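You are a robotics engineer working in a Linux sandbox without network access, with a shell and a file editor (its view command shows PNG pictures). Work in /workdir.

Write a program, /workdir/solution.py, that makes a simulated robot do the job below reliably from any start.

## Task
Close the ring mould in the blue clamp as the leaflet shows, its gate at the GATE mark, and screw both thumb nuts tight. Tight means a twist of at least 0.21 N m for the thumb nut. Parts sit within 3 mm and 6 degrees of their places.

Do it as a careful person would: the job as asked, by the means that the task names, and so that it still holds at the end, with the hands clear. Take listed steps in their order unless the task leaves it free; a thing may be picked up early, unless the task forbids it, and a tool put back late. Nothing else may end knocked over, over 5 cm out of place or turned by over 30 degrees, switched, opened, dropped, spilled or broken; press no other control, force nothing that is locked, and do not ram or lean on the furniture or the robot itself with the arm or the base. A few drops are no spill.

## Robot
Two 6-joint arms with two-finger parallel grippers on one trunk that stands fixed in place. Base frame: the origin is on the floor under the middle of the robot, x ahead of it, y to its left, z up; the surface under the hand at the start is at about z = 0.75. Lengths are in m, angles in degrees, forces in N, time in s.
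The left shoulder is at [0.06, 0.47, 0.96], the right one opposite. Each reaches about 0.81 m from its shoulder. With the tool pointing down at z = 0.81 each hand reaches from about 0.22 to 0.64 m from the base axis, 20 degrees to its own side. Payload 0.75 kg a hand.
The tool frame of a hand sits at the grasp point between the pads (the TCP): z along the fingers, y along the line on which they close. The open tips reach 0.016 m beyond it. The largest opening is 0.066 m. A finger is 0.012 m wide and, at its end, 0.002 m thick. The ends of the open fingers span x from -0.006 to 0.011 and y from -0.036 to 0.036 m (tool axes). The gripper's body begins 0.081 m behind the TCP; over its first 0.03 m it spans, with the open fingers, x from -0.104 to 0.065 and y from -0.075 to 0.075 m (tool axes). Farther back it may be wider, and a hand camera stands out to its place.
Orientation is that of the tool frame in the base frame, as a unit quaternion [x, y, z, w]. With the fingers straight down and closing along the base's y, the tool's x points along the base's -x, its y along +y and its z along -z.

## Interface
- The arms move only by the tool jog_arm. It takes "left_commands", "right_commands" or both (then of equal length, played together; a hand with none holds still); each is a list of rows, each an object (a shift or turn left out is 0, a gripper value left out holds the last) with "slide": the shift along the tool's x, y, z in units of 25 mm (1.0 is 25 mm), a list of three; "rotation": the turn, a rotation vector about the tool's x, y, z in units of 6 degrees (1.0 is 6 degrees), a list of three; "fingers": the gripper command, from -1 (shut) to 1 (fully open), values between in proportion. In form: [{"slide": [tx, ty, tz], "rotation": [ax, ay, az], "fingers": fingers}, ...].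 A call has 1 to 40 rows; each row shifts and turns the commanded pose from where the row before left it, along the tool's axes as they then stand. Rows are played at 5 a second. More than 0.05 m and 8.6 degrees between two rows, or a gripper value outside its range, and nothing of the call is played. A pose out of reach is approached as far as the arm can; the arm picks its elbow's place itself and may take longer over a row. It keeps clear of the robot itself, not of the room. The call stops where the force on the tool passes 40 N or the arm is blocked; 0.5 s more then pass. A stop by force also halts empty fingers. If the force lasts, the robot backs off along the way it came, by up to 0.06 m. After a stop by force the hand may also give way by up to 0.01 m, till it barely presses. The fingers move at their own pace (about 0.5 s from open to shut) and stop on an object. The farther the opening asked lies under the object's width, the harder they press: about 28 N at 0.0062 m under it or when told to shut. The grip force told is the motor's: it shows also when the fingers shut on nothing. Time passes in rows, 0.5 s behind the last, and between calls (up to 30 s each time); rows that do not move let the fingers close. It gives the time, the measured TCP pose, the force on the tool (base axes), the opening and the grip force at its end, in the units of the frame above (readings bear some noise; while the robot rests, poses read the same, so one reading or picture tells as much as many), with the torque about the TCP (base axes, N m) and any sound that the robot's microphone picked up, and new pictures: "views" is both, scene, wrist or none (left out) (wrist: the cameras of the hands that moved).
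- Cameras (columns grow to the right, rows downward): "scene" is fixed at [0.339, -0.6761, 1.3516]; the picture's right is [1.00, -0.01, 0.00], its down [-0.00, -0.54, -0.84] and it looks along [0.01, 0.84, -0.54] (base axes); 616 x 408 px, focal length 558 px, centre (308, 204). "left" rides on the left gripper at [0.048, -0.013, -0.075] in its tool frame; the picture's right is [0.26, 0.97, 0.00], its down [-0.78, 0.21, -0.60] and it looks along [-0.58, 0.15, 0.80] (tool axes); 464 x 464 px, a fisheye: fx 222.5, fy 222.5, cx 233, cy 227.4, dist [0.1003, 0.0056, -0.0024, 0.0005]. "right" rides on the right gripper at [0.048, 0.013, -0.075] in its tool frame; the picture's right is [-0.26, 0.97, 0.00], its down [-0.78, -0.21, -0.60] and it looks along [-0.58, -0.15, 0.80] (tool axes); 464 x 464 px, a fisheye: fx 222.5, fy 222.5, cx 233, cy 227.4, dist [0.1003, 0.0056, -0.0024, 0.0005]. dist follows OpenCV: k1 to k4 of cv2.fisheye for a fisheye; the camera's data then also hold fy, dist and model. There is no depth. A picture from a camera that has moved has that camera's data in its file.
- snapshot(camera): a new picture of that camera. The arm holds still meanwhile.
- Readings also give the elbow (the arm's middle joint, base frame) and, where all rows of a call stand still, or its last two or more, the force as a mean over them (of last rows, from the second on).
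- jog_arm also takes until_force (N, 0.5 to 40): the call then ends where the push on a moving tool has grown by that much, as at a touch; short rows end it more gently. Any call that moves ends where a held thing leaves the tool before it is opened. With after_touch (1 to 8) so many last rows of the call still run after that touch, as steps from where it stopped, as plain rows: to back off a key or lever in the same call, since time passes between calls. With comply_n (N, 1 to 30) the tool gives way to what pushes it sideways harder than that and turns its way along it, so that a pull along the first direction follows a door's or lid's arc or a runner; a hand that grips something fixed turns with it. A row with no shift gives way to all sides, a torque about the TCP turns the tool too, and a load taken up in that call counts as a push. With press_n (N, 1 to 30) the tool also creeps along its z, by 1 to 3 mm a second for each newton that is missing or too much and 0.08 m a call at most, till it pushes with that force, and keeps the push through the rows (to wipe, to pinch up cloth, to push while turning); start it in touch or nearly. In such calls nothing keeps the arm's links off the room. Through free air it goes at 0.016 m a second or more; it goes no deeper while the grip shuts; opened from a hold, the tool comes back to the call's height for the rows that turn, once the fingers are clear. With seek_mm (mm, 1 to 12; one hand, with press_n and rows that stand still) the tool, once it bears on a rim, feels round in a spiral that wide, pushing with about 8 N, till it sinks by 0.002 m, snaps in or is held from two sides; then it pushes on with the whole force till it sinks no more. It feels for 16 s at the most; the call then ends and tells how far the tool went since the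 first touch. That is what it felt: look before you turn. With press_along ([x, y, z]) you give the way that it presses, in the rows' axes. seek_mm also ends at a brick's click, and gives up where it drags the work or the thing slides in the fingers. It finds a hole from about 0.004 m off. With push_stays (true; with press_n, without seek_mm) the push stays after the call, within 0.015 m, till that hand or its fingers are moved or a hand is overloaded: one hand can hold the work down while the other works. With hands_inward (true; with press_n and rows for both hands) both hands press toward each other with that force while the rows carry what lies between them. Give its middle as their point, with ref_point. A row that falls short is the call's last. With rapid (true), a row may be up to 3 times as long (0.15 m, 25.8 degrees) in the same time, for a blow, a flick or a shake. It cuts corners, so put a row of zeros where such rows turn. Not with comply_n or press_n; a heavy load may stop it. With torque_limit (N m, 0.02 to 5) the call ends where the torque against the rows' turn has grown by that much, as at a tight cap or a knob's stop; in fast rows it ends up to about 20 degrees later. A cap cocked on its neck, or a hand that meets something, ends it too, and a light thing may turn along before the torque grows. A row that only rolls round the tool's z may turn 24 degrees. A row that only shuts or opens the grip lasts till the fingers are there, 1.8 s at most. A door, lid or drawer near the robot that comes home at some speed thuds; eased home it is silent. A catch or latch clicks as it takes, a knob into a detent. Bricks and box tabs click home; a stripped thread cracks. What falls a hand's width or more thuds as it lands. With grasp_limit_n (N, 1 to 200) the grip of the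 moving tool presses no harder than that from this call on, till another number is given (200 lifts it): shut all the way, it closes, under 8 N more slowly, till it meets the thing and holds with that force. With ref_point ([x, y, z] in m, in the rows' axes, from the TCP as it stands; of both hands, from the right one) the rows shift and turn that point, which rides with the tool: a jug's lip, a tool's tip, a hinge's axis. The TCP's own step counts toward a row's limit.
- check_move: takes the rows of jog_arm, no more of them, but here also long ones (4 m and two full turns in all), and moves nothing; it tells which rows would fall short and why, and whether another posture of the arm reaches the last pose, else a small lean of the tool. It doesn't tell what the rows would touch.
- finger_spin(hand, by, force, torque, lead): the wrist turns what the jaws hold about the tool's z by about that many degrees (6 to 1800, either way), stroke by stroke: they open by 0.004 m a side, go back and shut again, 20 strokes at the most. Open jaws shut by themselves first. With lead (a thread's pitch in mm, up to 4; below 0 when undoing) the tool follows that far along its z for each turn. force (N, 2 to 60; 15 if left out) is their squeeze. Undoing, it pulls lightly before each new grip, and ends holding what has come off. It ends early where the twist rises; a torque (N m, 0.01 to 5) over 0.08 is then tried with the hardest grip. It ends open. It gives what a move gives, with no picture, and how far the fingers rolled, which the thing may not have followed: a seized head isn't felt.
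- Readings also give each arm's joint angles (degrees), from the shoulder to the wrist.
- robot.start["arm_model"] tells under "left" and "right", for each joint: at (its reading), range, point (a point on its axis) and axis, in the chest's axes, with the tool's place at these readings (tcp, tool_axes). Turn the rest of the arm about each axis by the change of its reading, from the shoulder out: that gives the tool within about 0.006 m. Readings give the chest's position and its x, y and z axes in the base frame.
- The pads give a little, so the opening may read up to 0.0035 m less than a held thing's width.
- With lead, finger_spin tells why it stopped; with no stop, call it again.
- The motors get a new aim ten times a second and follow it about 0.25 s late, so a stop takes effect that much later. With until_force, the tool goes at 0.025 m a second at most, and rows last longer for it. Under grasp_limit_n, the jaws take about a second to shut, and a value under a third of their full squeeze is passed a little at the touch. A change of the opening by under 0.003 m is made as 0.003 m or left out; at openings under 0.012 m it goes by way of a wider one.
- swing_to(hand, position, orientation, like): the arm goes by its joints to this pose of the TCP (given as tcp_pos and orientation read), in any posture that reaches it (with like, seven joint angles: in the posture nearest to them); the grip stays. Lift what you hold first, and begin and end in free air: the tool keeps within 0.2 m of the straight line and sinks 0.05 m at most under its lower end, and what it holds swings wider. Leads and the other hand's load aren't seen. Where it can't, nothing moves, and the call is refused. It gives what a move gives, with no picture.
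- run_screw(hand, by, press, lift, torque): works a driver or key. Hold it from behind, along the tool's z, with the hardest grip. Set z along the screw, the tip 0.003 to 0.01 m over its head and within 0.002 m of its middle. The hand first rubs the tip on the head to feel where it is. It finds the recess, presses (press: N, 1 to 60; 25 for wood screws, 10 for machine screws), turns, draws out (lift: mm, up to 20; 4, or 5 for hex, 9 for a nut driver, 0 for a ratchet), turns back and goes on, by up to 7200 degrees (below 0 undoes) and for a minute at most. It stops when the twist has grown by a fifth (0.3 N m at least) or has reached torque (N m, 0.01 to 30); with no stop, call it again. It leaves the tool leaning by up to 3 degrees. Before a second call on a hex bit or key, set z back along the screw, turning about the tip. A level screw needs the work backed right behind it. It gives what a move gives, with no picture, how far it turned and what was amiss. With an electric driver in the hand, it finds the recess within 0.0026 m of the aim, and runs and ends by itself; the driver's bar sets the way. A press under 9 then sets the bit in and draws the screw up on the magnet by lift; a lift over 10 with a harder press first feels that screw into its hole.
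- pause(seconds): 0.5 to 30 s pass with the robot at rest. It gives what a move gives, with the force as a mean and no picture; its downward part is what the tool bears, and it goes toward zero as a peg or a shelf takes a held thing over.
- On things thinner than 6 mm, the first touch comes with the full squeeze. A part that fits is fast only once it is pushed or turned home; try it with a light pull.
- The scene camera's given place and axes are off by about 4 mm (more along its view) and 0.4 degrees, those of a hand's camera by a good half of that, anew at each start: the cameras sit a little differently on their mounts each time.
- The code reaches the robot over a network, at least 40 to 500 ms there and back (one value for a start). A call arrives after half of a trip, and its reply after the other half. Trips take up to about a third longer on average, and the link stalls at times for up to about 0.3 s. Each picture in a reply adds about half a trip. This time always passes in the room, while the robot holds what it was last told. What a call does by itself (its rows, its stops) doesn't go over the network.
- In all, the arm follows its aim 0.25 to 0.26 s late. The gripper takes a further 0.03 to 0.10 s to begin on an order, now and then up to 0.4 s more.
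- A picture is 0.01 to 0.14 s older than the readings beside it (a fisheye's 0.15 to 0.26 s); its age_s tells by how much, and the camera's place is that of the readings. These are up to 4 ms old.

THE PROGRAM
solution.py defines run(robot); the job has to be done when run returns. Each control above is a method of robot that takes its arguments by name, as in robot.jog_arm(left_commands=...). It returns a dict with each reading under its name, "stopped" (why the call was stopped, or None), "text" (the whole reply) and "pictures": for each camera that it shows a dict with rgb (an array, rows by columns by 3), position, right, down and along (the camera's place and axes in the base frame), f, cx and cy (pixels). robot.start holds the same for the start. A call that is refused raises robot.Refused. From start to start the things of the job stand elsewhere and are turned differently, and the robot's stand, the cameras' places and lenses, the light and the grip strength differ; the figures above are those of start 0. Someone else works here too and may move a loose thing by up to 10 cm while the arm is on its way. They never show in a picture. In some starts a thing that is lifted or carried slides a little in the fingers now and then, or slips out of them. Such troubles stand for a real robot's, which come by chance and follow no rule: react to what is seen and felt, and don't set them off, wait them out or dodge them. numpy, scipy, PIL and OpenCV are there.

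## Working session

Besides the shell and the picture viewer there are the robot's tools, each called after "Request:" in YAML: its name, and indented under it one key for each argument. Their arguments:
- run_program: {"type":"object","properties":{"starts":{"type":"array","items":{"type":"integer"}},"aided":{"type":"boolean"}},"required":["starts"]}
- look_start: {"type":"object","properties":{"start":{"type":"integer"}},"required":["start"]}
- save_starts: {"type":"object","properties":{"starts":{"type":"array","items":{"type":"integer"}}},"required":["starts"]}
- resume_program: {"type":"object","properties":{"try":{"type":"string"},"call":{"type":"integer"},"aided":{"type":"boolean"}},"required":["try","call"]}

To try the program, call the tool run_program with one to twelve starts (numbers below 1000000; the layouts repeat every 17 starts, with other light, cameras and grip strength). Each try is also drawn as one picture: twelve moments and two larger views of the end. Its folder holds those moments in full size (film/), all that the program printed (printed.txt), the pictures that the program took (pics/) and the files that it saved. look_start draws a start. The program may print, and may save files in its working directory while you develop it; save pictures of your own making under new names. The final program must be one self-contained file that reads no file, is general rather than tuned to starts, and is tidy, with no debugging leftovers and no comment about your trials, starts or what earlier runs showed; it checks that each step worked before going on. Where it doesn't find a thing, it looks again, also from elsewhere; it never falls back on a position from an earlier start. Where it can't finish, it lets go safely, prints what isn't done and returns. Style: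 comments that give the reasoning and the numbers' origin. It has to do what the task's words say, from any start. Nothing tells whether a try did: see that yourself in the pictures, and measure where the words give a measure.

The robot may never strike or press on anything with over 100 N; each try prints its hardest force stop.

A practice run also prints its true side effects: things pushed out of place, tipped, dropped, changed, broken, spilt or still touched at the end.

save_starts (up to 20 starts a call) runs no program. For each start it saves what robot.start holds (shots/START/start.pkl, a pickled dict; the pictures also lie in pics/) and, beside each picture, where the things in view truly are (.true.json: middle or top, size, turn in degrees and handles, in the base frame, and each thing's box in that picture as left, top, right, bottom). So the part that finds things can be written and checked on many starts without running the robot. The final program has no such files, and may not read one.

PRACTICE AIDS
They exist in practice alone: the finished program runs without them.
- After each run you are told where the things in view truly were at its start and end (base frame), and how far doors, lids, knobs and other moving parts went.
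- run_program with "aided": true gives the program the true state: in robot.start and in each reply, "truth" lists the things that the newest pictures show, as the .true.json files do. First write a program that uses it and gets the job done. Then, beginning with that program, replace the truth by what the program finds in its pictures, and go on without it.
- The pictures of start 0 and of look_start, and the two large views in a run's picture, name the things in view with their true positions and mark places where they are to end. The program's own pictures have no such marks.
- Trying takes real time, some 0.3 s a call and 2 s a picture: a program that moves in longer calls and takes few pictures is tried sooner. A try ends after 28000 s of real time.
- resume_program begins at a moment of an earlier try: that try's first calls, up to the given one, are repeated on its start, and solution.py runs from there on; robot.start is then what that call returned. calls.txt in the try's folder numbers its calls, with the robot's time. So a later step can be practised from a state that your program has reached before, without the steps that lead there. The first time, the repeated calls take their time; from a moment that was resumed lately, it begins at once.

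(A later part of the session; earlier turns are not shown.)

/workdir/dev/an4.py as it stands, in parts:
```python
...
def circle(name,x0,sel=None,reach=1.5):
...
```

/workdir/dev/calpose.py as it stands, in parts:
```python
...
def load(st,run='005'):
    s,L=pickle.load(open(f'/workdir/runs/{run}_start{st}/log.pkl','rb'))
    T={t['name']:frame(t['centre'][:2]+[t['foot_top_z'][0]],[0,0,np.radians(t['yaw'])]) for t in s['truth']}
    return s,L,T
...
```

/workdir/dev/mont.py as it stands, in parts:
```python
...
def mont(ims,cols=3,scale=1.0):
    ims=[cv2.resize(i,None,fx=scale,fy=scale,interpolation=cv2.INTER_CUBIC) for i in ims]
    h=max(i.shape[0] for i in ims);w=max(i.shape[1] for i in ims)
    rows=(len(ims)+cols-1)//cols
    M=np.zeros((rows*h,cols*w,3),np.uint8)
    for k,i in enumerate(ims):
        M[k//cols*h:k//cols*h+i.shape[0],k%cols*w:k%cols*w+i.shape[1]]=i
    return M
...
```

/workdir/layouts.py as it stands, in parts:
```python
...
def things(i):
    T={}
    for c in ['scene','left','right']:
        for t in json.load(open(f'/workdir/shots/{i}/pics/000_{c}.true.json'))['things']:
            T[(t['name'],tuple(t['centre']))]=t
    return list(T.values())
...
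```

```bash
cd /workdir; cat dev/core0.py; cat dev/kin0.py; cat dev/base0.py
```

```text
import cv2
import numpy as np
from scipy.spatial import cKDTree
from scipy.spatial.transform import Rotation
MM=1e-3; TABLE=0.75
inv=np.linalg.inv; norm=np.linalg.norm
def frame(p=(0,0,0),rot=(0,0,0)):
    T=np.eye(4);rot=np.asarray(rot,float)
    T[:3,:3]=rot if rot.ndim==2 else Rotation.from_rotvec(rot).as_matrix();T[:3,3]=p;return T
def carry(T,P): return np.asarray(P)@T[:3,:3].T+T[:3,3]
def rotvec(T): return Rotation.from_matrix(T[:3,:3]).as_rotvec()
class Box:
    def __init__(s,lx,ly,z0,z1,x=0,y=0):
        s.lo=np.array([x-lx/2,y-ly/2,z0])*MM;s.hi=np.array([x+lx/2,y+ly/2,z1])*MM
    def edges(s,eye,step):
        out=[];ends=(s.lo,s.hi)
        for a in range(3):
            b,c=(a+1)%3,(a+2)%3
            n=max(2,int((s.hi[a]-s.lo[a])/step))
            for i in (0,1):
                for j in (0,1):
                    fb=(eye[b]-ends[i][b])*(2*i-1)>0;fc=(eye[c]-ends[j][c])*(2*j-1)>0
                    if fb or fc:
                        P=np.empty((n,3));P[:,a]=s.lo[a]+(np.arange(n)+.5)/n*(s.hi[a]-s.lo[a]);P[:,b]=ends[i][b];P[:,c]=ends[j][c]
                        I=np.zeros(3);I[b]=1-2*i;I[c]=1-2*j
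                        out.append((P,np.eye(3)[a],I,not(fb and fc)))
        return out
    def hides(s,eye,P):
        d=P-eye;d[abs(d)<1e-9]=1e-9
        t=np.stack([(s.lo+2e-4-eye)/d,(s.hi-2e-4-eye)/d])
        a,b=t.min(0).max(1),t.max(0).min(1)
        return (a<b)&(a<1)&(b>0)
class Rod:
    def __init__(s,d,z0,z1,x=0,y=0):
        s.r=d/2*MM;s.z=np.array([z0,z1])*MM;s.c=np.array([x,y,0])*MM
    def edges(s,eye,step):
        n=max(12,int(2*np.pi*s.r/step));a=(np.arange(n)+.5)*2*np.pi/n
        U=np.c_[np.cos(a),np.sin(a),0*a];T=np.c_[-U[:,1],U[:,0],0*a];Z=np.array([0,0,1.])
        e=eye-s.c;front=U@e>s.r;out=[]
        for z,sg in zip(s.z,(-1,1)):
            face=(eye[2]-z)*sg>0
            for k,sil in ((front,not face),(~front&face,True)):
                if k.any(): out.append((s.c+s.r*U[k]+z*Z,T[k],-U[k]-sg*Z,sil))
        d=norm(e[:2])
        if d>s.r*1.05:
            n=max(2,int((s.z[1]-s.z[0])/step));z=s.z[0]+(np.arange(n)+.5)/n*(s.z[1]-s.z[0])
            for sg in (-1,1):
                a=np.arctan2(e[1],e[0])+sg*np.arccos(s.r/d);u=np.array([np.cos(a),np.sin(a),0])
                out.append((s.c+s.r*u+z[:,None]*Z,Z,-u,True))
        return out
    def hides(s,eye,P):
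        d=P-eye;e=eye-s.c;A=(d[:,:2]**2).sum(1)+1e-12;B=d[:,:2]@e[:2]
        D=B*B-A*(e[:2]@e[:2]-(s.r-2e-4)**2);w=np.sqrt(np.maximum(D,0))
        t=(s.z+[2e-4,-2e-4]-eye[2])[:,None]/np.where(abs(d[:,2])<1e-9,1e-9,d[:,2])
        a,b=np.maximum((-B-w)/A,t.min(0)),np.minimum((-B+w)/A,t.max(0))
        return (D>0)&(a<b)&(a<1)&(b>0)
class Rim:
    def __init__(s,d,z,x=0,y=0):
        s.r=d/2*MM;s.c=np.array([x,y,z])*MM
    def edges(s,eye,step):
        if eye[2]<s.c[2]: return []
        n=max(12,int(2*np.pi*s.r/step));a=(np.arange(n)+.5)*2*np.pi/n;U=np.c_[np.cos(a),np.sin(a),0*a]
        return [(s.c+s.r*U,np.c_[-U[:,1],U[:,0],0*a],U,False)]
    def hides(s,eye,P): return np.zeros(len(P),bool)
BLADE=np.array([[9.1,0,16.2],[-.3,0,16.2],[9.1,2.4,16.2],[-.3,2.4,16.2],[20.5,5.5,-38],[20.5,25,-38],[-24,6.5,-48],[-24,25,-48]])*MM
def hull_points(V):
    t=np.linspace(0,1,7)[:,None,None,None];return (V[None,:,None]*t+V[None,None]*(1-t)).reshape(-1,3)
a_=np.radians(np.arange(0,360,30))
BULGE=np.array([[26+11*np.cos(a),y,-48+11*np.sin(a)] for a in a_ for y in (5.5,26)])*MM
ROOT=np.array([[x,y,z] for x in (-24,32) for y in (6.5,30) for z in (-50,-75)])*MM
class View:
    def __init__(s,pic,T,mount=None,opening=0):
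        s.pic=pic;s.T=T.copy();s.f=pic['f'];s.mount=mount
        rgb=pic['rgb'].astype(np.float32)
        s.free=np.ones(rgb.shape[:2],np.uint8)
        if mount is not None:
            v,u=np.indices(rgb.shape[:2]);s.free[np.hypot(u-pic['cx'],v-pic['cy'])>255]=0;s.free[400:]=0
            for sg in (-1,1):
                for V in (BLADE,BULGE,ROOT):
                    uv=s.lens(carry(inv(mount),hull_points(V)*[1,sg,1]+[0,sg*opening/2,0]))
                    cv2.fillConvexPoly(s.free,cv2.convexHull(np.round(uv).astype(np.int32)),0)
        s.free=cv2.erode(s.free,np.ones((5,5),np.uint8),borderValue=0)
        soft=cv2.GaussianBlur(rgb,(0,0),1)
        grey=(s.free>0)&(np.ptp(soft,axis=2)<0.25*soft.max(2))&(soft.max(2)>70)
        rgb=rgb/np.median(soft[grey],axis=0).astype(np.float32)
        s.rgb=rgb
        r,g,b=np.moveaxis(rgb,2,0)
        s.feat=np.dstack([(r+g+b)/3,r-g,(r+g)/2-b]).astype(np.float32)
    def lens(s,P):
        p=s.pic;r=np.hypot(P[...,0],P[...,1])+1e-12
        if 'dist' in p:
            t=np.arctan2(r,P[...,2]);k=t*np.polyval([*p['dist'][::-1],1],t*t)/r
        else: k=1/np.maximum(P[...,2],1e-3)
        return np.stack([P[...,0]*k*p['f']+p['cx']-.5,P[...,1]*k*p.get('fy',p['f'])+p['cy']-.5],-1)
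    def project(s,P): return s.lens(carry(inv(s.T),P))
    def sample(s,img,uv,mode=cv2.INTER_LINEAR):
        uv=uv.astype(np.float32);return cv2.remap(img,uv[...,0],uv[...,1],mode)
class Part:
    def __init__(s,name,shapes,T,colour=None,blind=()):
        s.name,s.shapes,s.T,s.colour,s.blind=name,shapes,T,colour,list(blind)
def outline(view,part,others=()):
    eye=carry(inv(part.T),view.T[:3,3]);step=2.5*norm(eye)/view.f
    E=[(k,)+e for k,sh in enumerate(part.shapes) for e in sh.edges(eye,step)]
    P=np.vstack([e[1] for e in E]);T,I=(np.vstack([np.broadcast_to(e[c],e[1].shape) for e in E]) for c in (2,3))
    sil=np.concatenate([np.full(len(e[1]),e[4]) for e in E]);shape=np.concatenate([np.full(len(e[1]),e[0]) for e in E]);eid=np.concatenate([np.full(len(e[1]),i) for i,e in enumerate(E)])
    W=carry(part.T,P);uv=view.project(W)
    ok=view.sample(view.free,uv[None],cv2.INTER_NEAREST)[0]>0
    for o in {part,*others}:
        X=inv(o.T);e,Q=carry(X,view.T[:3,3]),carry(X,W)
        for sh in o.shapes+o.blind: ok&=~sh.hides(e,Q)
    t=view.project(carry(part.T,P+T*1e-4))-uv;n=np.c_[-t[:,1],t[:,0]];n/=norm(n,axis=1)[:,None]+1e-12
    n*=np.where(((view.project(carry(part.T,P+I*1e-4))-uv)*n).sum(1)>0,-1,1)[:,None]
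    uv,n,P,sil,shape,eid=(a[ok] for a in (uv,n,P,sil,shape,eid))
    gap=np.full(len(uv),99.)
    if len(uv):
        i,j=cKDTree(uv).query_pairs(5,output_type='ndarray').T
        k=(eid[i]!=eid[j])&(abs((n[i]*n[j]).sum(1))>0.7)&(sil[i]|sil[j]);i,j=i[k],j[k]
        d=abs(((uv[i]-uv[j])*n[i]).sum(1));np.minimum.at(gap,i,d);np.minimum.at(gap,j,d)
    return dict(P=P,uv=uv,n=n,sil=sil,shape=shape,gap=gap,eid=eid)
def find_edges(view,uv,n,reach):
    s=np.arange(-reach-1.5,reach+1.51,0.5);t=np.c_[-n[:,1],n[:,0]]
    xy=uv[:,None]+n[:,None]*s[None,:,None]
    prof=sum(view.sample(view.feat,xy+k*t[:,None],cv2.INTER_CUBIC) for k in (-1,0,1))/3
    g=norm(prof[:,4:]-prof[:,:-4],axis=2);s=s[3:-3]
    a,b,c=g[:,:-2],g[:,1:-1],g[:,2:]
    free=view.sample(view.free,xy[:,3:-3],cv2.INTER_NEAREST)>0
    score=np.minimum(b,0.5)*((b>=a)&(b>c)&free)*np.exp(-0.5*(s/reach)**2)
    k=score.argmax(1);i=np.arange(len(k));a,b,c=a[i,k],b[i,k],c[i,k]
    return s[k]+0.25*(a-c)/np.minimum(a-2*b+c,-1e-6),np.where(score[i,k]>0,b,0)
from core0 import *
J6=[0,1,3,4,5,6]
class Chain:
    def __init__(s,start,side):
        m=start['arm_model'][side];s.q0=np.radians(m['at'])[J6];chest=np.array(start['chest position'])
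        s.pt=np.array(m['point'])[J6]+chest;s.ax=np.array(m['axis'])[J6];s.ax/=norm(s.ax,axis=1)[:,None]
        s.T0=frame(m['tcp']+chest,Rotation.from_matrix(np.array(m['tool_axes']).T).as_matrix())
    def fk(s,q):
        T=np.eye(4);A=[];Pt=[]
        for a,p,d in zip(s.ax,s.pt,q-s.q0):
            A.append(T[:3,:3]@a);Pt.append(carry(T,p));R=Rotation.from_rotvec(a*d).as_matrix();T=T@frame(p-R@p,R)
        T=T@s.T0;A=np.array(A);s.Pt=np.array(Pt);s.A=A
        return T,np.r_[np.cross(A,T[:3,3]-np.array(Pt)).T,A.T]
    def joints(s,r,side):
        from cal import toolT
        q0=np.radians(r[side+'_joint angles'])[J6];Tr=toolT(r,side);T,J=s.fk(q0)
        w=np.r_[[1/5e-5]*3,[1/6e-4]*3];e=gap(Tr,T)
        return q0+np.linalg.lstsq(np.r_[J*w[:,None],np.eye(6)/5e-4],np.r_[e*w,np.zeros(6)],rcond=None)[0]
def gap(A,B): return np.r_[A[:3,3]-B[:3,3],rotvec(A@inv(B))]
import numpy as np, pickle, time
from scipy.spatial.transform import Rotation as Rot
LOG=[]
def pose(r,s):
    return np.array(r[s+'_tcp_pos']),Rot.from_quat(r[s+'_orientation']).as_matrix()
def down(yaw=0,lean=0):
    R0=np.diag([-1.,1,-1])
    return Rot.from_euler('z',yaw,degrees=True).as_matrix()@Rot.from_euler('y',-lean,degrees=True).as_matrix()@R0
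def rows_between(p0,R0,p1,R1,step=0.03,turn=7):
    rv=Rot.from_matrix(R0.T@R1).as_rotvec()
    n=int(max(1,np.ceil(np.linalg.norm(p1-p0)/step),np.ceil(np.degrees(np.linalg.norm(rv))/turn)))
    rows=[];R=R0
    for i in range(n):
        rows.append({'slide':list(R.T@(p1-p0)/n/0.025),'rotation':list(np.degrees(rv)/n/6)})
        R=R@Rot.from_rotvec(rv/n).as_matrix()
    return rows
class Arm:
    def __init__(s,robot,side):
        s.robot=robot;s.side=side;s.r=robot.start;s.p,s.R=pose(s.r,side)
    def jog(s,rows,tag='',**k):
        s.r=s.robot.jog_arm(**{s.side+'_commands':rows},**k)
        LOG.append((tag,s.side,s.p.copy(),s.R.copy(),s.r))
        p,R=pose(s.r,s.side)
        print(tag,'t',s.r['t'],'cmd',np.round(s.p,4),'meas',p,'d',np.round((p-s.p)*1e3,1),'rot',np.round(np.degrees(Rot.from_matrix(R@s.R.T).as_rotvec()),2),'F',s.r[s.side+'_ft_force'],'op',s.r[s.side+'_opening'],s.r['stopped'])
        return s.r
    def go(s,p,R=None,tag='',fingers=None,step=0.03,**k):
        p=np.array(p,float);R=s.R if R is None else R
        rows=rows_between(s.p,s.R,p,R,step)
        if fingers is not None:
            for r in rows:r['fingers']=fingers
        s.p,s.R=p,R
        while len(rows)>40:
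            s.jog(rows[:40],tag);rows=rows[40:]
        return s.jog(rows,tag,**k)
def truth(robot,name):
    return [t for t in robot.start['truth'] if t['name']==name]
def dump(robot):
    pickle.dump((robot.start,LOG),open('log.pkl','wb'))
```

```bash
cd /workdir; cat dev/calpose.py; cat dev/calfing.py; cat dev/cal.py; cat layouts.py; cat dev/mont.py
```

```text
import sys;sys.path.insert(0,'/workdir/dev')
import pickle
from core0 import *
from cal import camT,toolT,mont
from scipy.optimize import least_squares
np.set_printoptions(linewidth=200,suppress=True)
FX,MOUNT=pickle.load(open('/workdir/dev/fing.pkl','rb'))
def load(st,run='005'):
    s,L=pickle.load(open(f'/workdir/runs/{run}_start{st}/log.pkl','rb'))
    T={t['name']:frame(t['centre'][:2]+[t['foot_top_z'][0]],[0,0,np.radians(t['yaw'])]) for t in s['truth']}
    return s,L,T
def mkview(st,l):
    side,r=l[1],l[4];M=MOUNT[st,side]
    return View(r['pictures'][side],toolT(r,side)@M,M,r[side+'_opening'])
def colour(view,name):
    c=cv2.GaussianBlur(view.rgb,(0,0),0.8);c=c/(c.sum(2,keepdims=True)+0.1);r,g,b=np.moveaxis(c,2,0)
    ramp=lambda x,a,b:np.clip((x-a)/(b-a),0,1)
    return {'blue':ramp(b-r,.05,.15),'pink':ramp(r-g,.05,.15)*ramp(b-g,-.03,0),'yellow':ramp(g-b,.12,.24),'wood':ramp(g-b,.05,.11)*ramp(r-g,0,.04)}[name].astype(np.float32)
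def coarse(view,part):
    sh=part.shapes[0];z=part.T[2,3]+sh.hi[2];g=np.arange(-.14,.14,.002);X,Y=np.meshgrid(g,g)
    W=carry(part.T,np.dstack([X,Y,0*X+sh.hi[2]]));uv=view.project(W)
    m=(view.sample(colour(view,part.colour),uv)*2-1)*view.sample(view.free,uv,cv2.INTER_NEAREST)
    best=(-1e9,)
    for a in np.radians(np.arange(-8,9,2)):
        k=np.arange(-45,46)*.002;U,V=np.meshgrid(k,k);u,v=U*np.cos(a)+V*np.sin(a),V*np.cos(a)-U*np.sin(a)
        d=np.maximum(abs(u)-sh.hi[0],abs(v)-sh.hi[1]);K=np.where(d<0,1,np.where(d<.012,-1,0)).astype(np.float32)
        S=cv2.filter2D(m,-1,K,borderType=cv2.BORDER_CONSTANT);i=np.unravel_index(S.argmax(),S.shape)
        if S[i]>best[0]: best=(S[i],X[i],Y[i],a)
    Tn=part.T@frame([best[1],best[2],0],[0,0,best[3]])
    view.T=part.T@inv(Tn)@view.T
def fitcam(view,parts,reaches=(8,6,4,3,2,2,2),others=()):
    T0=view.T.copy()
    for reach in reaches:
        A=[];R=[];Wt=[];O=[]
        for part in parts:
            o=outline(view,part,[*parts,*others])
            if not len(o['uv']): continue
            d,g=find_edges(view,o['uv'],o['n'],reach);W=carry(part.T,o['P'])
            a=np.stack([((view.project(W+e*1e-5)-o['uv'])*o['n']).sum(1)/1e-5 for e in np.eye(3)],1)
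            w=(g>0.06)*np.minimum(g/0.25,1)*((o['gap']>3)|(reach>3))*(o['sil']|(reach<5))
            A.append(-np.c_[a,np.cross(W-view.T[:3,3],a)]);R.append(d);Wt.append(w);o.update(d=d,g=g,w=w,part=part);O.append(o)
        A,R,Wt=np.vstack(A),np.concatenate(R),np.concatenate(Wt);x=np.zeros(6)
        x0=np.r_[view.T[:3,3]-T0[:3,3],rotvec(view.T@inv(T0))];Pr=np.diag(1/np.array([.02]*3+[.1]*3)**2)
        for c in (reach,reach/2,reach/4,reach/4):
            w=Wt/(1+((R-A@x)/c)**2)**2/0.5**2;H=A.T@(A*w[:,None])+Pr;x=np.linalg.solve(H,A.T@(w*R)-Pr@x0)
        view.T=frame(view.T[:3,3]+x[:3],Rotation.from_rotvec(x[3:]).as_matrix()@view.T[:3,:3])
    return O,np.sqrt(np.diag(inv(H))),np.median(abs(R[Wt>0])),np.mean((abs(R)<.7)&(Wt>0))
def draw(view,O,z=2):
    im=cv2.resize(view.pic['rgb'][:,:,::-1],None,fx=z,fy=z,interpolation=cv2.INTER_CUBIC)
    for c in cv2.findContours(view.free,cv2.RETR_LIST,cv2.CHAIN_APPROX_NONE)[0]: cv2.polylines(im,[c*z],True,(255,128,0))
    for o in O:
        for u,d,w in zip(o['uv'],o['d'],o['w']):
            cv2.circle(im,tuple(int(v) for v in (u+.5)*z),0 if z<3 else 1,(255,0,255) if w==0 else (0,255,0) if abs(d)<.5 else (0,0,255),-1)
    return im
def ortho(view,T,z,half,res=0.0002):
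    X,Y=np.meshgrid(np.arange(-half[0],half[0],res),np.arange(half[1],-half[1],-res))
    uv=view.project(carry(T,np.dstack([X,Y,0*X+z])))
    return view.sample(view.pic['rgb'][:,:,::-1].astype(np.float32),uv,cv2.INTER_CUBIC),view.sample(view.free,uv,cv2.INTER_NEAREST)
if __name__=='__main__':
    ims=[]
    for st in [0,16,3]:
        s,L,T=load(st)
        clamp=Part('clamp',[Box(140,110,0,12)],T['mould clamp'],'blue',[Rod(10,12,76,x) for x in (-55,55)])
        for l in [l for l in L if l[0]=='roll' and l[1]=='left'][1:3]:
            v=mkview(st,l);coarse(v,clamp);O,sd,mad,inl=fitcam(v,[clamp]);print(st,sd[:3]*1e3,np.degrees(sd[3:]),mad,inl)
            ims.append(draw(v,O)[:600,100:800])
    cv2.imwrite('/workdir/pics/m.png',mont(ims,3,0.8))
# finger edges as 3D lines + per-hand mount + edge bias, from the pictures at several openings
import numpy;numpy.set_printoptions(linewidth=200,suppress=True)
import sys;sys.path.insert(0,'/workdir/dev')
from cal import *
def measure(img,uv,n,rng,sign=None):
    s=np.arange(-rng-1,rng+1.01,0.25)
    t=np.c_[-n[:,1],n[:,0]]
    prof=0
    for k in (-1,0,1):
        xy=(uv[:,None]+n[:,None]*s[None,:,None]+k*t[:,None]).astype(np.float32)
        prof=prof+cv2.remap(img,xy[...,0],xy[...,1],cv2.INTER_CUBIC)/3
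    g=(prof[:,8:]-prof[:,:-8])/2;s=s[4:-4]
    g=np.linalg.norm(g,axis=-1) if sign is None else g.mean(-1)*sign
    k=np.clip(g.argmax(1),1,len(s)-2);i=np.arange(len(k))
    a,b,c=g[i,k-1],g[i,k],g[i,k+1]
    return s[k]+0.25*np.clip(0.5*(a-c)/(a-2*b+c-1e-9),-1,1),b
# corners mm: tip front, tip back, heel (z fixed), outer front (z fixed)
x0=np.array([9.3,0.3,17, 0.3,0,17, -22,6.5, 21.5,22, 1.5])
def lines(x):
    tf,tb=x[0:3],x[3:6];heel=np.r_[x[6:8],-48];of=np.r_[x[8:10],-38]
    return [(tf+[0,x[10]*0,0],tb,0.2,0.8,5),(tb,heel,0.05,0.9,40),(tf+[0,x[10],0],of,0.05,0.7,30)]
def samples(x,op):
    P=[];T=[];I=[];E=[]
    for sg in (-1,1):
        for e,(a,b,t0,t1,n) in enumerate(lines(x)):
            t=np.linspace(t0,t1,n)[:,None];p=(a+(b-a)*t)*1e-3
            m=np.array([1,sg,1]);o=[0,sg*op/2,0]
            P.append(p*m+o);T.append(np.tile((b-a)*m,(n,1)));I.append(np.tile(np.array([0.004,0.008,-0.02])*m+o,(n,1)));E+=[e]*n
    return np.vstack(P),np.vstack(T),np.vstack(I),np.array(E)
if __name__=='__main__':
    H=[]
    for st in [0,16,3]:
        s,L=pickle.load(open(f'/workdir/runs/005_start{st}/log.pkl','rb'))
        for side in ['left','right']:
            M=mount(L,side)
            R=[l[4] for l in L if l[1]==side and side in l[4].get('pictures',{})]
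            R=R[:4]+R[6:16:3]
            H.append((st,side,M,[(r['pictures'][side]['rgb'].astype(np.float32),r[side+'_opening']) for r in R]))
    def cam(h,v):
        M=H[h][2].copy();M[:3,3]+=v[:3]*1e-3;M[:3,:3]=Rot.from_rotvec(np.radians(v[3:6])).as_matrix()@M[:3,:3];return inv(M)
    X=np.r_[x0,np.zeros(7*len(H))];n0=len(x0)
    tr=lambda T,P:P@T[:3,:3].T+T[:3,3]
    for rng in [12,8,5,3,2,2]:
        obs=[]
        for h in range(len(H)):
            C=cam(h,X[n0+7*h:])
            for img,op in H[h][3]:
                P,T,I,E=samples(X[:n0],op);uv=proj(tr(C,P));t=proj(tr(C,P+T*1e-5))-uv;n=np.c_[-t[:,1],t[:,0]];n/=np.linalg.norm(n,axis=1)[:,None]
                n*=np.sign(((uv-proj(tr(C,I)))*n).sum(1))[:,None]
                d,g=measure(img,uv,n,rng,1);ok=g>6
                obs.append((h,op,ok,(uv+n*d[:,None])[ok],n[ok],E[ok]))
        def res(X):
            r=[]
            for h,op,ok,m,n,E in obs:
                v=X[n0+7*h:];r.append((((proj(tr(cam(h,v),samples(X[:n0],op)[0][ok]))-m)*n).sum(1)+v[6])/0.3)
            V=X[n0:].reshape(-1,7)
            return np.concatenate(r+[(V/[2,2,2,.25,.25,.25,.002]).ravel(),[(X[5]-X[2])/0.1,(X[1]-X[4])/0.1]])
        X=least_squares(res,X,loss='soft_l1',max_nfev=8).x
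        r=res(X);print(rng,np.round(X[:n0],2),'mad px',np.median(abs(r))*0.3)
    for h in range(len(H)): print(H[h][:2],np.round(X[n0+7*h:n0+7*h+7],2),np.round(inv(cam(h,X[n0+7*h:]))[:3,3]*1e3,2))
    pickle.dump((X[:n0],{H[h][:2]:inv(cam(h,X[n0+7*h:])) for h in range(len(H))}),open('/workdir/dev/fing.pkl','wb'))
    ims=[]
    for h,k in [(4,0),(4,2),(4,3),(1,0),(1,2),(2,3)]:
        img,op=H[h][3][k];im=cv2.resize((255*(img[130:400,60:400,::-1]/255)**0.6).astype(np.uint8),None,fx=2,fy=2,interpolation=cv2.INTER_CUBIC)
        for u in proj(tr(cam(h,X[n0+7*h:]),samples(X[:n0],op)[0])): cv2.circle(im,(int((u[0]-60)*2+1),int((u[1]-130)*2+1)),1,(0,0,255),-1)
        ims.append(im)
    cv2.imwrite('/workdir/pics/m.png',mont(ims,3,0.8))
import pickle,numpy as np,cv2,sys
from scipy.spatial.transform import Rotation as Rot
from scipy.optimize import least_squares
sys.path.insert(0,'/workdir/dev')
from mont import mont
K=np.array([0.1003,0.0056,-0.0024,0.0005])
def proj(P,f=222.5,cx=232.5,cy=226.9):
    r=np.hypot(P[...,0],P[...,1])+1e-12;t=np.arctan2(r,P[...,2]);t2=t*t
    d=f*t*(1+t2*(K[0]+t2*(K[1]+t2*(K[2]+t2*K[3]))))/r
    return np.stack([P[...,0]*d+cx,P[...,1]*d+cy],-1)
def ray(uv,f=222.5,cx=232.5,cy=226.9):
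    x=(np.array(uv,float)-[cx,cy])/f;d=np.linalg.norm(x,axis=-1)+1e-12;t=d.copy()
    for _ in range(12):
        t2=t*t;t=d/(1+t2*(K[0]+t2*(K[1]+t2*(K[2]+t2*K[3]))))
    return np.concatenate([x/d[...,None]*np.sin(t)[...,None],np.cos(t)[...,None]],-1)
def T_(R,p):
    T=np.eye(4);T[:3,:3]=R;T[:3,3]=p;return T
def camT(p): return T_(Rot.from_matrix(np.c_[p['right'],p['down'],p['along']]).as_matrix(),p['position'])
def toolT(r,s): return T_(Rot.from_quat(r[s+'_orientation']).as_matrix(),r[s+'_tcp_pos'])
inv=np.linalg.inv
def mount(L,side):
    Ts=[inv(toolT(l[4],side))@camT(l[4]['pictures'][side]) for l in L if side in l[4].get('pictures',{})]
    return T_(Rot.from_matrix(np.array([T[:3,:3] for T in Ts])).mean().as_matrix(),np.mean([T[:3,3] for T in Ts],0))
import json, numpy as np
def things(i):
    T={}
    for c in ['scene','left','right']:
        for t in json.load(open(f'/workdir/shots/{i}/pics/000_{c}.true.json'))['things']:
            T[(t['name'],tuple(t['centre']))]=t
    return list(T.values())
if __name__=='__main__':
    L=np.array([0.06,0.47]);R=np.array([0.06,-0.47])
    for i in range(17):
        out=[]
        for t in things(i):
            c=np.array(t['centre'][:2]); a=np.radians(t['yaw']); u=np.array([np.cos(a),np.sin(a)])
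            f=lambda c:f"{np.linalg.norm(c-L):.2f}/{np.linalg.norm(c-R):.2f}"
            n=t['name']
            if n=='mould clamp': out.append((0,f"clamp {f(c)} studs {f(c+.053*u)} {f(c-.053*u)}"))
            elif n.startswith('pink'): out.append((1,'pink '+f(c)))
            elif n.startswith('yellow'): out.append((2,'yel '+f(c)))
            elif n.startswith('locat'): out.append((3,'pin '+f(c)))
            elif n.startswith('brass'): out.append((4,'core '+f(c)))
            elif n.startswith('pressure'): out.append((5,'plate '+f(c)))
            elif n.startswith('spacer'): out.append((6,'sp '+f(c)))
            elif n.startswith('thumb'): out.append((7,'nut '+f(c)))
        print(i,' | '.join(o for _,o in sorted(out)))
import sys,cv2,numpy as np
def mont(ims,cols=3,scale=1.0):
    ims=[cv2.resize(i,None,fx=scale,fy=scale,interpolation=cv2.INTER_CUBIC) for i in ims]
    h=max(i.shape[0] for i in ims);w=max(i.shape[1] for i in ims)
    rows=(len(ims)+cols-1)//cols
    M=np.zeros((rows*h,cols*w,3),np.uint8)
    for k,i in enumerate(ims):
        M[k//cols*h:k//cols*h+i.shape[0],k%cols*w:k%cols*w+i.shape[1]]=i
    return M
if __name__=='__main__':
    out,cols,scale=sys.argv[1],int(sys.argv[2]),float(sys.argv[3])
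    ims=[]
    for f in sys.argv[4:]:
        i=cv2.imread(f);cv2.putText(i,f.split('/')[-1][:-4],(3,12),0,0.4,(0,255,255),1);ims.append(i)
    cv2.imwrite(out,mont(ims,cols,scale))
```

```bash
cd /workdir; python3 -c "
import pickle,numpy as np
np.set_printoptions(precision=3,suppress=True,linewidth=200)
o=pickle.load(open('runs/006_start0/steps.pkl','rb'))
for j in range(6):
    print('joint',j)
    print(' cmd',np.array([x[1] for x in o if x[0]==j]))
    print(' dq ',np.array([x[2][j] for x in o if x[0]==j]))
    print(' lag',np.array([x[3][j] for x in o if x[0]==j]))
    print(' oth',np.array([np.abs(np.delete(x[2],j)).max() for x in o if x[0]==j]))
"; tail -12 runs/006_start0/calls.txt | cut -c1-400; ls runs/006_start0
```

```text
joint 0
 cmd [ 2.    0.05  0.05  0.05  0.05  0.05  0.05  0.05  0.05  0.    0.   -0.15 -0.15 -0.15 -0.15 -0.15 -0.15 -0.15 -0.15 -0.15 -0.15 -0.15 -0.15 -0.15 -0.15 -1.    1.    1.  ]
 dq  [ 1.843  0.012  0.007  0.007 -0.007  0.028  0.044  0.005  0.075 -0.007  0.013 -0.006 -0.     0.007 -0.007 -0.263 -0.136 -0.171 -0.183 -0.132 -0.063 -0.233 -0.04  -0.203 -0.033 -1.217  0.515  1.169]
 lag [ 0.125  0.163  0.206  0.25   0.306  0.328  0.334  0.378  0.354  0.36   0.347  0.203  0.053 -0.103 -0.247 -0.134 -0.148 -0.127 -0.093 -0.111 -0.198 -0.115 -0.225 -0.172 -0.289 -0.072  0.413  0.244]
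 oth [0.22  0.046 0.014 0.011 0.028 0.045 0.546 0.163 0.099 0.028 0.02  0.066 0.038 0.061 0.009 0.089 0.05  0.077 0.082 0.051 0.023 0.012 0.029 0.133 0.012 0.083 0.017 0.094]
joint 1
 cmd [ 2.    0.05  0.05  0.05  0.05  0.05  0.05  0.05  0.05  0.    0.   -0.15 -0.15 -0.15 -0.15 -0.15 -0.15 -0.15 -0.15 -0.15 -0.15 -0.15 -0.15 -0.15 -0.15 -1.    1.    1.  ]
 dq  [ 1.464  0.262  0.02   0.01   0.005  0.01   0.104  0.01   0.05   0.058  0.026  0.038  0.019  0.002  0.007  0.002  0.007 -0.031  0.016 -0.01  -0.018 -0.07  -0.158 -0.043 -0.429 -0.94  -0.193  0.659]
 lag [ 0.615  0.403  0.433  0.473  0.518  0.558  0.504  0.544  0.544  0.486  0.46   0.272  0.103 -0.049 -0.206 -0.359 -0.515 -0.634 -0.8   -0.94  -1.072 -1.152 -1.144 -1.251 -0.971 -1.031  0.162  0.503]
 oth [0.977 0.075 0.03  0.006 0.101 0.006 0.018 0.006 0.171 0.148 0.013 0.056 0.038 0.28  0.367 0.066 0.258 0.354 0.59  0.006 0.162 0.07  0.197 0.299 0.055 0.226 0.301 0.18 ]
joint 2
 cmd [ 2.    0.05  0.05  0.05  0.05  0.05  0.05  0.05  0.05  0.    0.   -0.15 -0.15 -0.15 -0.15 -0.15 -0.15 -0.15 -0.15 -0.15 -0.15 -0.15 -0.15 -0.15 -0.15 -1.    1.    1.  ]
 dq  [ 1.945  0.049  0.147  0.001  0.028  0.028  0.095  0.007  0.047  0.008  0.029  0.012 -0.083 -0.185 -0.346 -0.022 -0.016 -0.017 -0.08  -0.151 -0.036 -0.143 -0.439 -0.065  0.009 -0.832  0.005  1.31 ]
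 lag [ 0.029  0.031 -0.066 -0.017  0.005  0.027 -0.018  0.025  0.028  0.02  -0.009 -0.171 -0.238 -0.202 -0.006 -0.135 -0.268 -0.401 -0.471 -0.47  -0.584 -0.591 -0.302 -0.387 -0.547 -0.715  0.28  -0.03 ]
 oth [0.395 0.029 0.135 0.013 0.025 0.406 0.275 0.034 0.029 0.015 0.03  0.023 0.299 0.183 0.203 0.783 0.067 0.119 0.248 0.419 0.062 0.138 0.147 0.198 0.106 0.358 0.096 0.161]
joint 3
 cmd [ 2.    0.05  0.05  0.05  0.05  0.05  0.05  0.05  0.05  0.    0.   -0.15 -0.15 -0.15 -0.15 -0.15 -0.15 -0.15 -0.15 -0.15 -0.15 -0.15 -0.15 -0.15 -0.15 -1.    1.    1.  ]
 dq  [ 1.885  0.099  0.014 -0.018  0.003  0.011  0.    -0.018  0.003 -0.008 -0.001  0.018  0.     0.056 -0.002 -0.328  0.    -0.002 -0.287 -0.237 -0.002 -0.312  0.018 -0.63   0.    -0.945  0.96   1.036]
 lag [ 0.117  0.068  0.104  0.172  0.22   0.259  0.309  0.377  0.424  0.432  0.433  0.264  0.114 -0.093 -0.24  -0.062 -0.212 -0.36  -0.223 -0.136 -0.284 -0.122 -0.289  0.191  0.041 -0.014  0.026 -0.01 ]
 oth [0.511 0.023 0.1   0.022 0.015 0.027 0.02  0.022 0.01  0.035 0.037 0.029 0.021 0.053 0.011 0.298 0.021 0.011 0.044 0.052 0.011 0.04  0.179 0.405 0.    0.038 0.029 0.087]
joint 4
 cmd [ 2.    0.05  0.05  0.05  0.05  0.05  0.05  0.05  0.05  0.    0.   -0.15 -0.15 -0.15 -0.15 -0.15 -0.15 -0.15 -0.15 -0.15 -0.15 -0.15 -0.15 -0.15 -0.15 -1.    1.    1.  ]
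 dq  [ 1.877  0.011  0.155  0.006  0.     0.11   0.     0.006  0.     0.     0.006  0.049  0.14  -0.305  0.    -0.407  0.     0.006 -0.313 -0.011 -0.261 -0.011 -0.32  -0.026  0.    -1.026  0.774  1.024]
 lag [ 0.359  0.398  0.293  0.337  0.387  0.327  0.377  0.421  0.471  0.471  0.465  0.266 -0.024  0.131 -0.019  0.238  0.088 -0.068  0.095 -0.044  0.068 -0.071  0.099 -0.025 -0.175 -0.149  0.077  0.053]
 oth [1.331 0.066 0.017 0.104 0.    0.03  0.    0.01  0.    0.    0.01  0.034 0.021 0.054 0.011 0.05  0.    0.01  0.031 0.019 0.029 0.019 0.019 0.022 0.011 0.022 0.052 0.093]
joint 5
 cmd [ 2.    0.05  0.05  0.05  0.05  0.05  0.05  0.05  0.05  0.    0.   -0.15 -0.15 -0.15 -0.15 -0.15 -0.15 -0.15 -0.15 -0.15 -0.15 -0.15 -0.15 -0.15 -0.15 -1.    1.    1.  ]
 dq  [ 1.513  0.178 -0.    -0.     0.     0.     0.     0.     0.371  0.     0.     0.002  0.     0.003 -0.014 -0.367 -0.008 -0.17   0.002 -0.328 -0.273 -0.041  0.    -0.319  0.    -1.36   1.008  0.804]
 lag [ 0.155  0.026  0.076  0.127  0.177  0.227  0.277  0.327  0.005  0.005  0.005 -0.148 -0.298 -0.451 -0.586 -0.369 -0.511 -0.492 -0.644 -0.466 -0.343 -0.453 -0.603 -0.434 -0.584 -0.224 -0.232 -0.036]
 oth [1.282 0.224 0.02  0.02  0.    0.    0.    0.    0.307 0.02  0.058 0.01  0.02  0.022 0.212 0.26  0.039 0.012 0.01  0.095 0.056 0.05  0.    0.058 0.054 0.045 0.291 0.011]
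167 177.1 s jog_arm
168 178.2 s jog_arm
169 179.2 s jog_arm
170 180.3 s jog_arm
171 181.3 s jog_arm
172 183.2 s jog_arm
173 186.0 s jog_arm
174 187.7 s jog_arm
175 191.8 s jog_arm
176 194.0 s jog_arm
177 195.9 s jog_arm
178 197.5 s jog_arm
calls.txt
film
film.png
pics
printed.txt
solution.py
steps.pkl
```

View /workdir/start0/pics/000_scene.png

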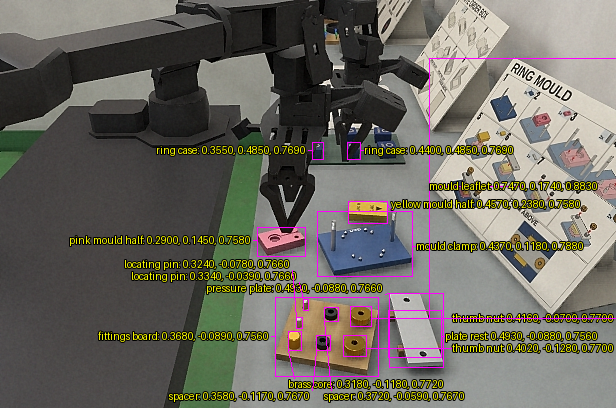

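```bash
cd /workdir; cat runs/006_start0/printed.txt | cut -c1-330; python3 layouts.py | cut -c1-260; python3 -c "
import json
for t in json.load(open('/workdir/shots/0/pics/000_scene.true.json'))['things']: print(t)
" | cut -c1-330
```

```text
drag t 191.8 cmd [0.5174 0.0213 0.79  ] meas [0.5173 0.0824 0.7896] d [-0.1 61.1 -0.4] rot [1.37 0.11 1.6 ] F [-6.8, 12.6, 2.1] op 0.0083 None
relax t 194.0 cmd [0.5074 0.0613 0.79  ] meas [0.4969 0.0979 0.7888] d [-10.5  36.6  -1.2] rot [-0.57 -0.92  0.23] F [12.7, -9.9, -0.4] op 0.0086 None
open t 195.9 cmd [0.5074 0.0613 0.79  ] meas [0.4917 0.1024 0.7846] d [-15.7  41.1  -5.4] rot [0.34 0.34 0.23] F [3.1, -4.0, -0.8] op 0.0661 None
up t 197.5 cmd [0.5074 0.0613 0.89  ] meas [0.4917 0.1044 0.8756] d [-15.7  43.1 -14.4] rot [0.92 1.03 0.23] F [1.5, -1.3, -1.9] op 0.0661 None
0 clamp 0.52/0.70 studs 0.49/0.66 0.55/0.74 | pink 0.40/0.66 | yel 0.46/0.81 | pin 0.58/0.51 | pin 0.61/0.47 | core 0.64/0.44 | plate 0.71/0.58 | sp 0.61/0.52 | sp 0.66/0.46 | nut 0.65/0.54 | nut 0.69/0.48
1 clamp 0.56/0.63 studs 0.57/0.68 0.55/0.58 | pink 0.41/0.74 | yel 0.44/0.61 | pin 0.62/0.45 | pin 0.65/0.41 | core 0.69/0.38 | plate 0.77/0.58 | sp 0.65/0.46 | sp 0.70/0.41 | nut 0.68/0.48 | nut 0.72/0.43
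2 clamp 0.50/0.79 studs 0.49/0.74 0.52/0.84 | pink 0.43/0.92 | yel 0.48/0.60 | pin 0.56/0.56 | pin 0.60/0.52 | core 0.63/0.49 | plate 0.68/0.66 | sp 0.60/0.57 | sp 0.65/0.52 | nut 0.63/0.59 | nut 0.67/0.55
3 clamp 0.52/0.76 studs 0.56/0.72 0.49/0.80 | pink 0.36/0.86 | yel 0.40/0.72 | pin 0.56/0.50 | pin 0.60/0.47 | core 0.64/0.44 | plate 0.69/0.60 | sp 0.58/0.52 | sp 0.64/0.48 | nut 0.60/0.55 | nut 0.65/0.51
4 clamp 0.57/0.67 studs 0.59/0.61 0.56/0.72 | pink 0.44/0.78 | yel 0.44/0.62 | pin 0.58/0.44 | pin 0.61/0.40 | core 0.65/0.36 | plate 0.75/0.55 | sp 0.61/0.44 | sp 0.66/0.39 | nut 0.64/0.46 | nut 0.69/0.41
5 clamp 0.53/0.70 studs 0.58/0.70 0.48/0.70 | pink 0.29/0.79 | yel 0.40/0.84 | pin 0.63/0.40 | pin 0.67/0.37 | core 0.71/0.34 | plate 0.72/0.51 | sp 0.65/0.42 | sp 0.71/0.37 | nut 0.67/0.45 | nut 0.72/0.41
6 clamp 0.46/0.78 studs 0.40/0.80 0.51/0.77 | pink 0.29/0.90 | yel 0.47/0.96 | pin 0.50/0.58 | pin 0.53/0.54 | core 0.56/0.50 | plate 0.70/0.62 | sp 0.54/0.58 | sp 0.58/0.52 | nut 0.58/0.59 | nut 0.62/0.53
7 clamp 0.51/0.71 studs 0.55/0.73 0.46/0.70 | pink 0.44/0.94 | yel 0.64/0.77 | pin 0.58/0.55 | pin 0.61/0.51 | core 0.65/0.49 | plate 0.72/0.66 | sp 0.61/0.56 | sp 0.66/0.52 | nut 0.63/0.59 | nut 0.68/0.55
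8 clamp 0.55/0.62 studs 0.60/0.58 0.52/0.66 | pink 0.35/0.74 | yel 0.49/0.79 | pin 0.65/0.42 | pin 0.69/0.41 | core 0.73/0.40 | plate 0.78/0.57 | sp 0.66/0.46 | sp 0.72/0.44 | nut 0.66/0.50 | nut 0.72/0.48
9 clamp 0.62/0.70 studs 0.59/0.66 0.66/0.74 | pink 0.51/0.56 | yel 0.41/0.72 | pin 0.68/0.46 | pin 0.72/0.45 | core 0.76/0.44 | plate 0.83/0.60 | sp 0.69/0.50 | sp 0.75/0.49 | nut 0.70/0.54 | nut 0.76/0.53
10 clamp 0.54/0.69 studs 0.57/0.64 0.52/0.75 | pink 0.45/0.83 | yel 0.66/0.81 | pin 0.68/0.55 | core 0.74/0.49 | plate 0.79/0.69 | sp 0.72/0.57 | sp 0.76/0.52 | nut 0.75/0.60 | nut 0.79/0.56
11 clamp 0.57/0.79 studs 0.52/0.81 0.61/0.78 | pink 0.42/0.69 | yel 0.36/0.90 | pin 0.53/0.55 | pin 0.57/0.52 | core 0.61/0.49 | plate 0.73/0.66 | sp 0.57/0.57 | sp 0.62/0.52 | nut 0.59/0.60 | nut 0.64/0.55
12 clamp 0.61/0.69 studs 0.62/0.74 0.61/0.64 | pink 0.53/0.83 | yel 0.41/0.80 | pin 0.65/0.48 | pin 0.68/0.45 | core 0.72/0.42 | plate 0.78/0.59 | sp 0.68/0.50 | sp 0.73/0.45 | nut 0.71/0.53 | nut 0.76/0.49
13 clamp 0.53/0.83 studs 0.49/0.79 0.57/0.87 | pink 0.41/0.73 | yel 0.51/0.96 | pin 0.53/0.61 | pin 0.55/0.57 | core 0.57/0.53 | plate 0.64/0.72 | sp 0.57/0.61 | sp 0.60/0.55 | nut 0.61/0.62 | nut 0.63/0.56
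14 clamp 0.54/0.76 studs 0.49/0.75 0.59/0.77 | pink 0.39/0.69 | yel 0.49/0.90 | pin 0.53/0.53 | pin 0.56/0.50 | core 0.60/0.48 | plate 0.68/0.65 | sp 0.55/0.55 | sp 0.61/0.51 | nut 0.57/0.59 | nut 0.62/0.54
15 clamp 0.47/0.69 studs 0.43/0.74 0.51/0.65 | pink 0.36/0.69 | yel 0.48/0.87 | pin 0.58/0.48 | pin 0.62/0.47 | core 0.66/0.45 | plate 0.65/0.68 | sp 0.58/0.52 | sp 0.64/0.49 | nut 0.58/0.56 | nut 0.64/0.54
16 clamp 0.54/0.70 studs 0.59/0.68 0.49/0.72 | pink 0.46/0.58 | yel 0.41/0.81 | pin 0.59/0.49 | pin 0.63/0.46 | core 0.67/0.44 | plate 0.71/0.60 | sp 0.62/0.52 | sp 0.67/0.48 | nut 0.63/0.55 | nut 0.69/0.51
{'name': 'mould clamp', 'centre': [0.437, 0.118, 0.788], 'size': [0.14, 0.11, 0.076], 'yaw': -166.0, 'tilt': 0, 'foot_top_z': [0.75, 0.826], 'box': [317, 211, 412, 276]}
{'name': 'pink mould half', 'centre': [0.29, 0.145, 0.758], 'size': [0.048, 0.073, 0.016], 'yaw': 114.0, 'tilt': 0, 'foot_top_z': [0.75, 0.766], 'box': [257, 227, 305, 256]}
{'name': 'brass core', 'centre': [0.318, -0.118, 0.772], 'size': [0.018, 0.018, 0.02], 'yaw': -104.0, 'tilt': 0, 'foot_top_z': [0.762, 0.782], 'box': [288, 331, 301, 350]}
{'name': 'yellow mould half', 'centre': [0.457, 0.238, 0.758], 'size': [0.048, 0.073, 0.016], 'yaw': 83.0, 'tilt': 0, 'foot_top_z': [0.75, 0.766], 'box': [348, 201, 387, 223]}
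{'name': 'pressure plate', 'centre': [0.493, -0.088, 0.766], 'size': [0.14, 0.048, 0.008], 'yaw': -87.0, 'tilt': 0, 'foot_top_z': [0.762, 0.77], 'box': [389, 293, 443, 367]}
{'name': 'locating pin', 'centre': [0.334, -0.039, 0.766], 'size': [0.008, 0.008, 0.02], 'yaw': -104.0, 'tilt': 0, 'foot_top_z': [0.756, 0.776], 'box': [303, 299, 308, 310]}
{'name': 'spacer', 'centre': [0.372, -0.059, 0.767], 'size': [0.02, 0.02, 0.01], 'yaw': -104.0, 'tilt': 0, 'foot_top_z': [0.762, 0.772], 'box': [324, 307, 338, 321]}
{'name': 'locating pin', 'centre': [0.324, -0.078, 0.766], 'size': [0.008, 0.008, 0.02], 'yaw': -104.0, 'tilt': 0, 'foot_top_z': [0.756, 0.776], 'box': [296, 317, 302, 328]}
{'name': 'spacer', 'centre': [0.358, -0.117, 0.767], 'size': [0.02, 0.02, 0.01], 'yaw': -104.0, 'tilt': 0, 'foot_top_z': [0.762, 0.772], 'box': [316, 335, 330, 350]}
{'name': 'thumb nut', 'centre': [0.416, -0.07, 0.77], 'size': [0.03, 0.03, 0.016], 'yaw': -104.0, 'tilt': 0, 'foot_top_z': [0.762, 0.778], 'box': [350, 306, 371, 326]}
{'name': 'thumb nut', 'centre': [0.402, -0.128, 0.77], 'size': [0.03, 0.03, 0.016], 'yaw': -104.0, 'tilt': 0, 'foot_top_z': [0.762, 0.778], 'box': [343, 335, 366, 356]}
{'name': 'fittings board', 'centre': [0.368, -0.089, 0.756], 'size': [0.12, 0.13, 0.012], 'yaw': -104.0, 'tilt': 0, 'foot_top_z': [0.75, 0.762], 'box': [275, 297, 378, 376]}
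{'name': 'plate rest', 'centre': [0.493, -0.088, 0.756], 'size': [0.082, 0.06, 0.012], 'yaw': -87.0, 'tilt': 0, 'foot_top_z': [0.75, 0.762], 'box': [388, 310, 441, 357]}
{'name': 'mould leaflet', 'centre': [0.747, 0.174, 0.883], 'size': [0.42, 0.193, 0.265], 'yaw': -75.0, 'tilt': 0, 'foot_top_z': [0.75, 1.015], 'box': [429, 58, 616, 318]}
{'name': 'ring case', 'centre': [0.44, 0.485, 0.769], 'size': [0.04, 0.04, 0.026], 'yaw': -89.0, 'tilt': 0, 'foot_top_z': [0.756, 0.782], 'box': [347, 142, 360, 159]}
{'name': 'ring case', 'centre': [0.355, 0.485, 0.769], 'size': [0.04, 0.04, 0.026], 'yaw': -94.0, 'tilt': 0, 'foot_top_z': [0.756, 0.782], 'box': [312, 142, 323, 159]}
```

```bash
cd /workdir; cat > dev/plan_view.py <<'E'
import sys;sys.path.insert(0,'/workdir');sys.path.insert(0,'/workdir/dev')
from layouts import things
import numpy as np,cv2
from mont import mont
ims=[]
for i in range(17):
    im=np.full((400,300,3),235,np.uint8);px=lambda p:(int((p[0]-0.18)*500),int((0.55-p[1])*500))
    for t in things(i):
        a=np.radians(t['yaw']);R=np.array([[np.cos(a),-np.sin(a)],[np.sin(a),np.cos(a)]])
        P=[px(np.array(t['centre'][:2])+R@(np.array(t['size'][:2])/2*s)) for s in ([1,1],[1,-1],[-1,-1],[-1,1])]
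        c={'mould clamp':(200,80,0),'pink mould half':(180,100,255),'yellow mould half':(0,200,255),'pressure plate':(90,90,90)}.get(t['name'],(60,120,60))
        cv2.polylines(im,[np.array(P)],True,c,2 if c[0]!=60 else 1)
    for s,c in((.47,(0,0,255)),(-.47,(0,150,0))): cv2.circle(im,px((.06,s)),int(.58*500),c,1)
    cv2.putText(im,str(i),(5,20),0,0.7,(0,0,0),2);cv2.rectangle(im,(0,0),(299,399),(0,0,0),1);ims.append(im)
cv2.imwrite('/workdir/pics/m.png',mont(ims,6,1))
E
python3 dev/plan_view.py
```

```text
(no output)
```

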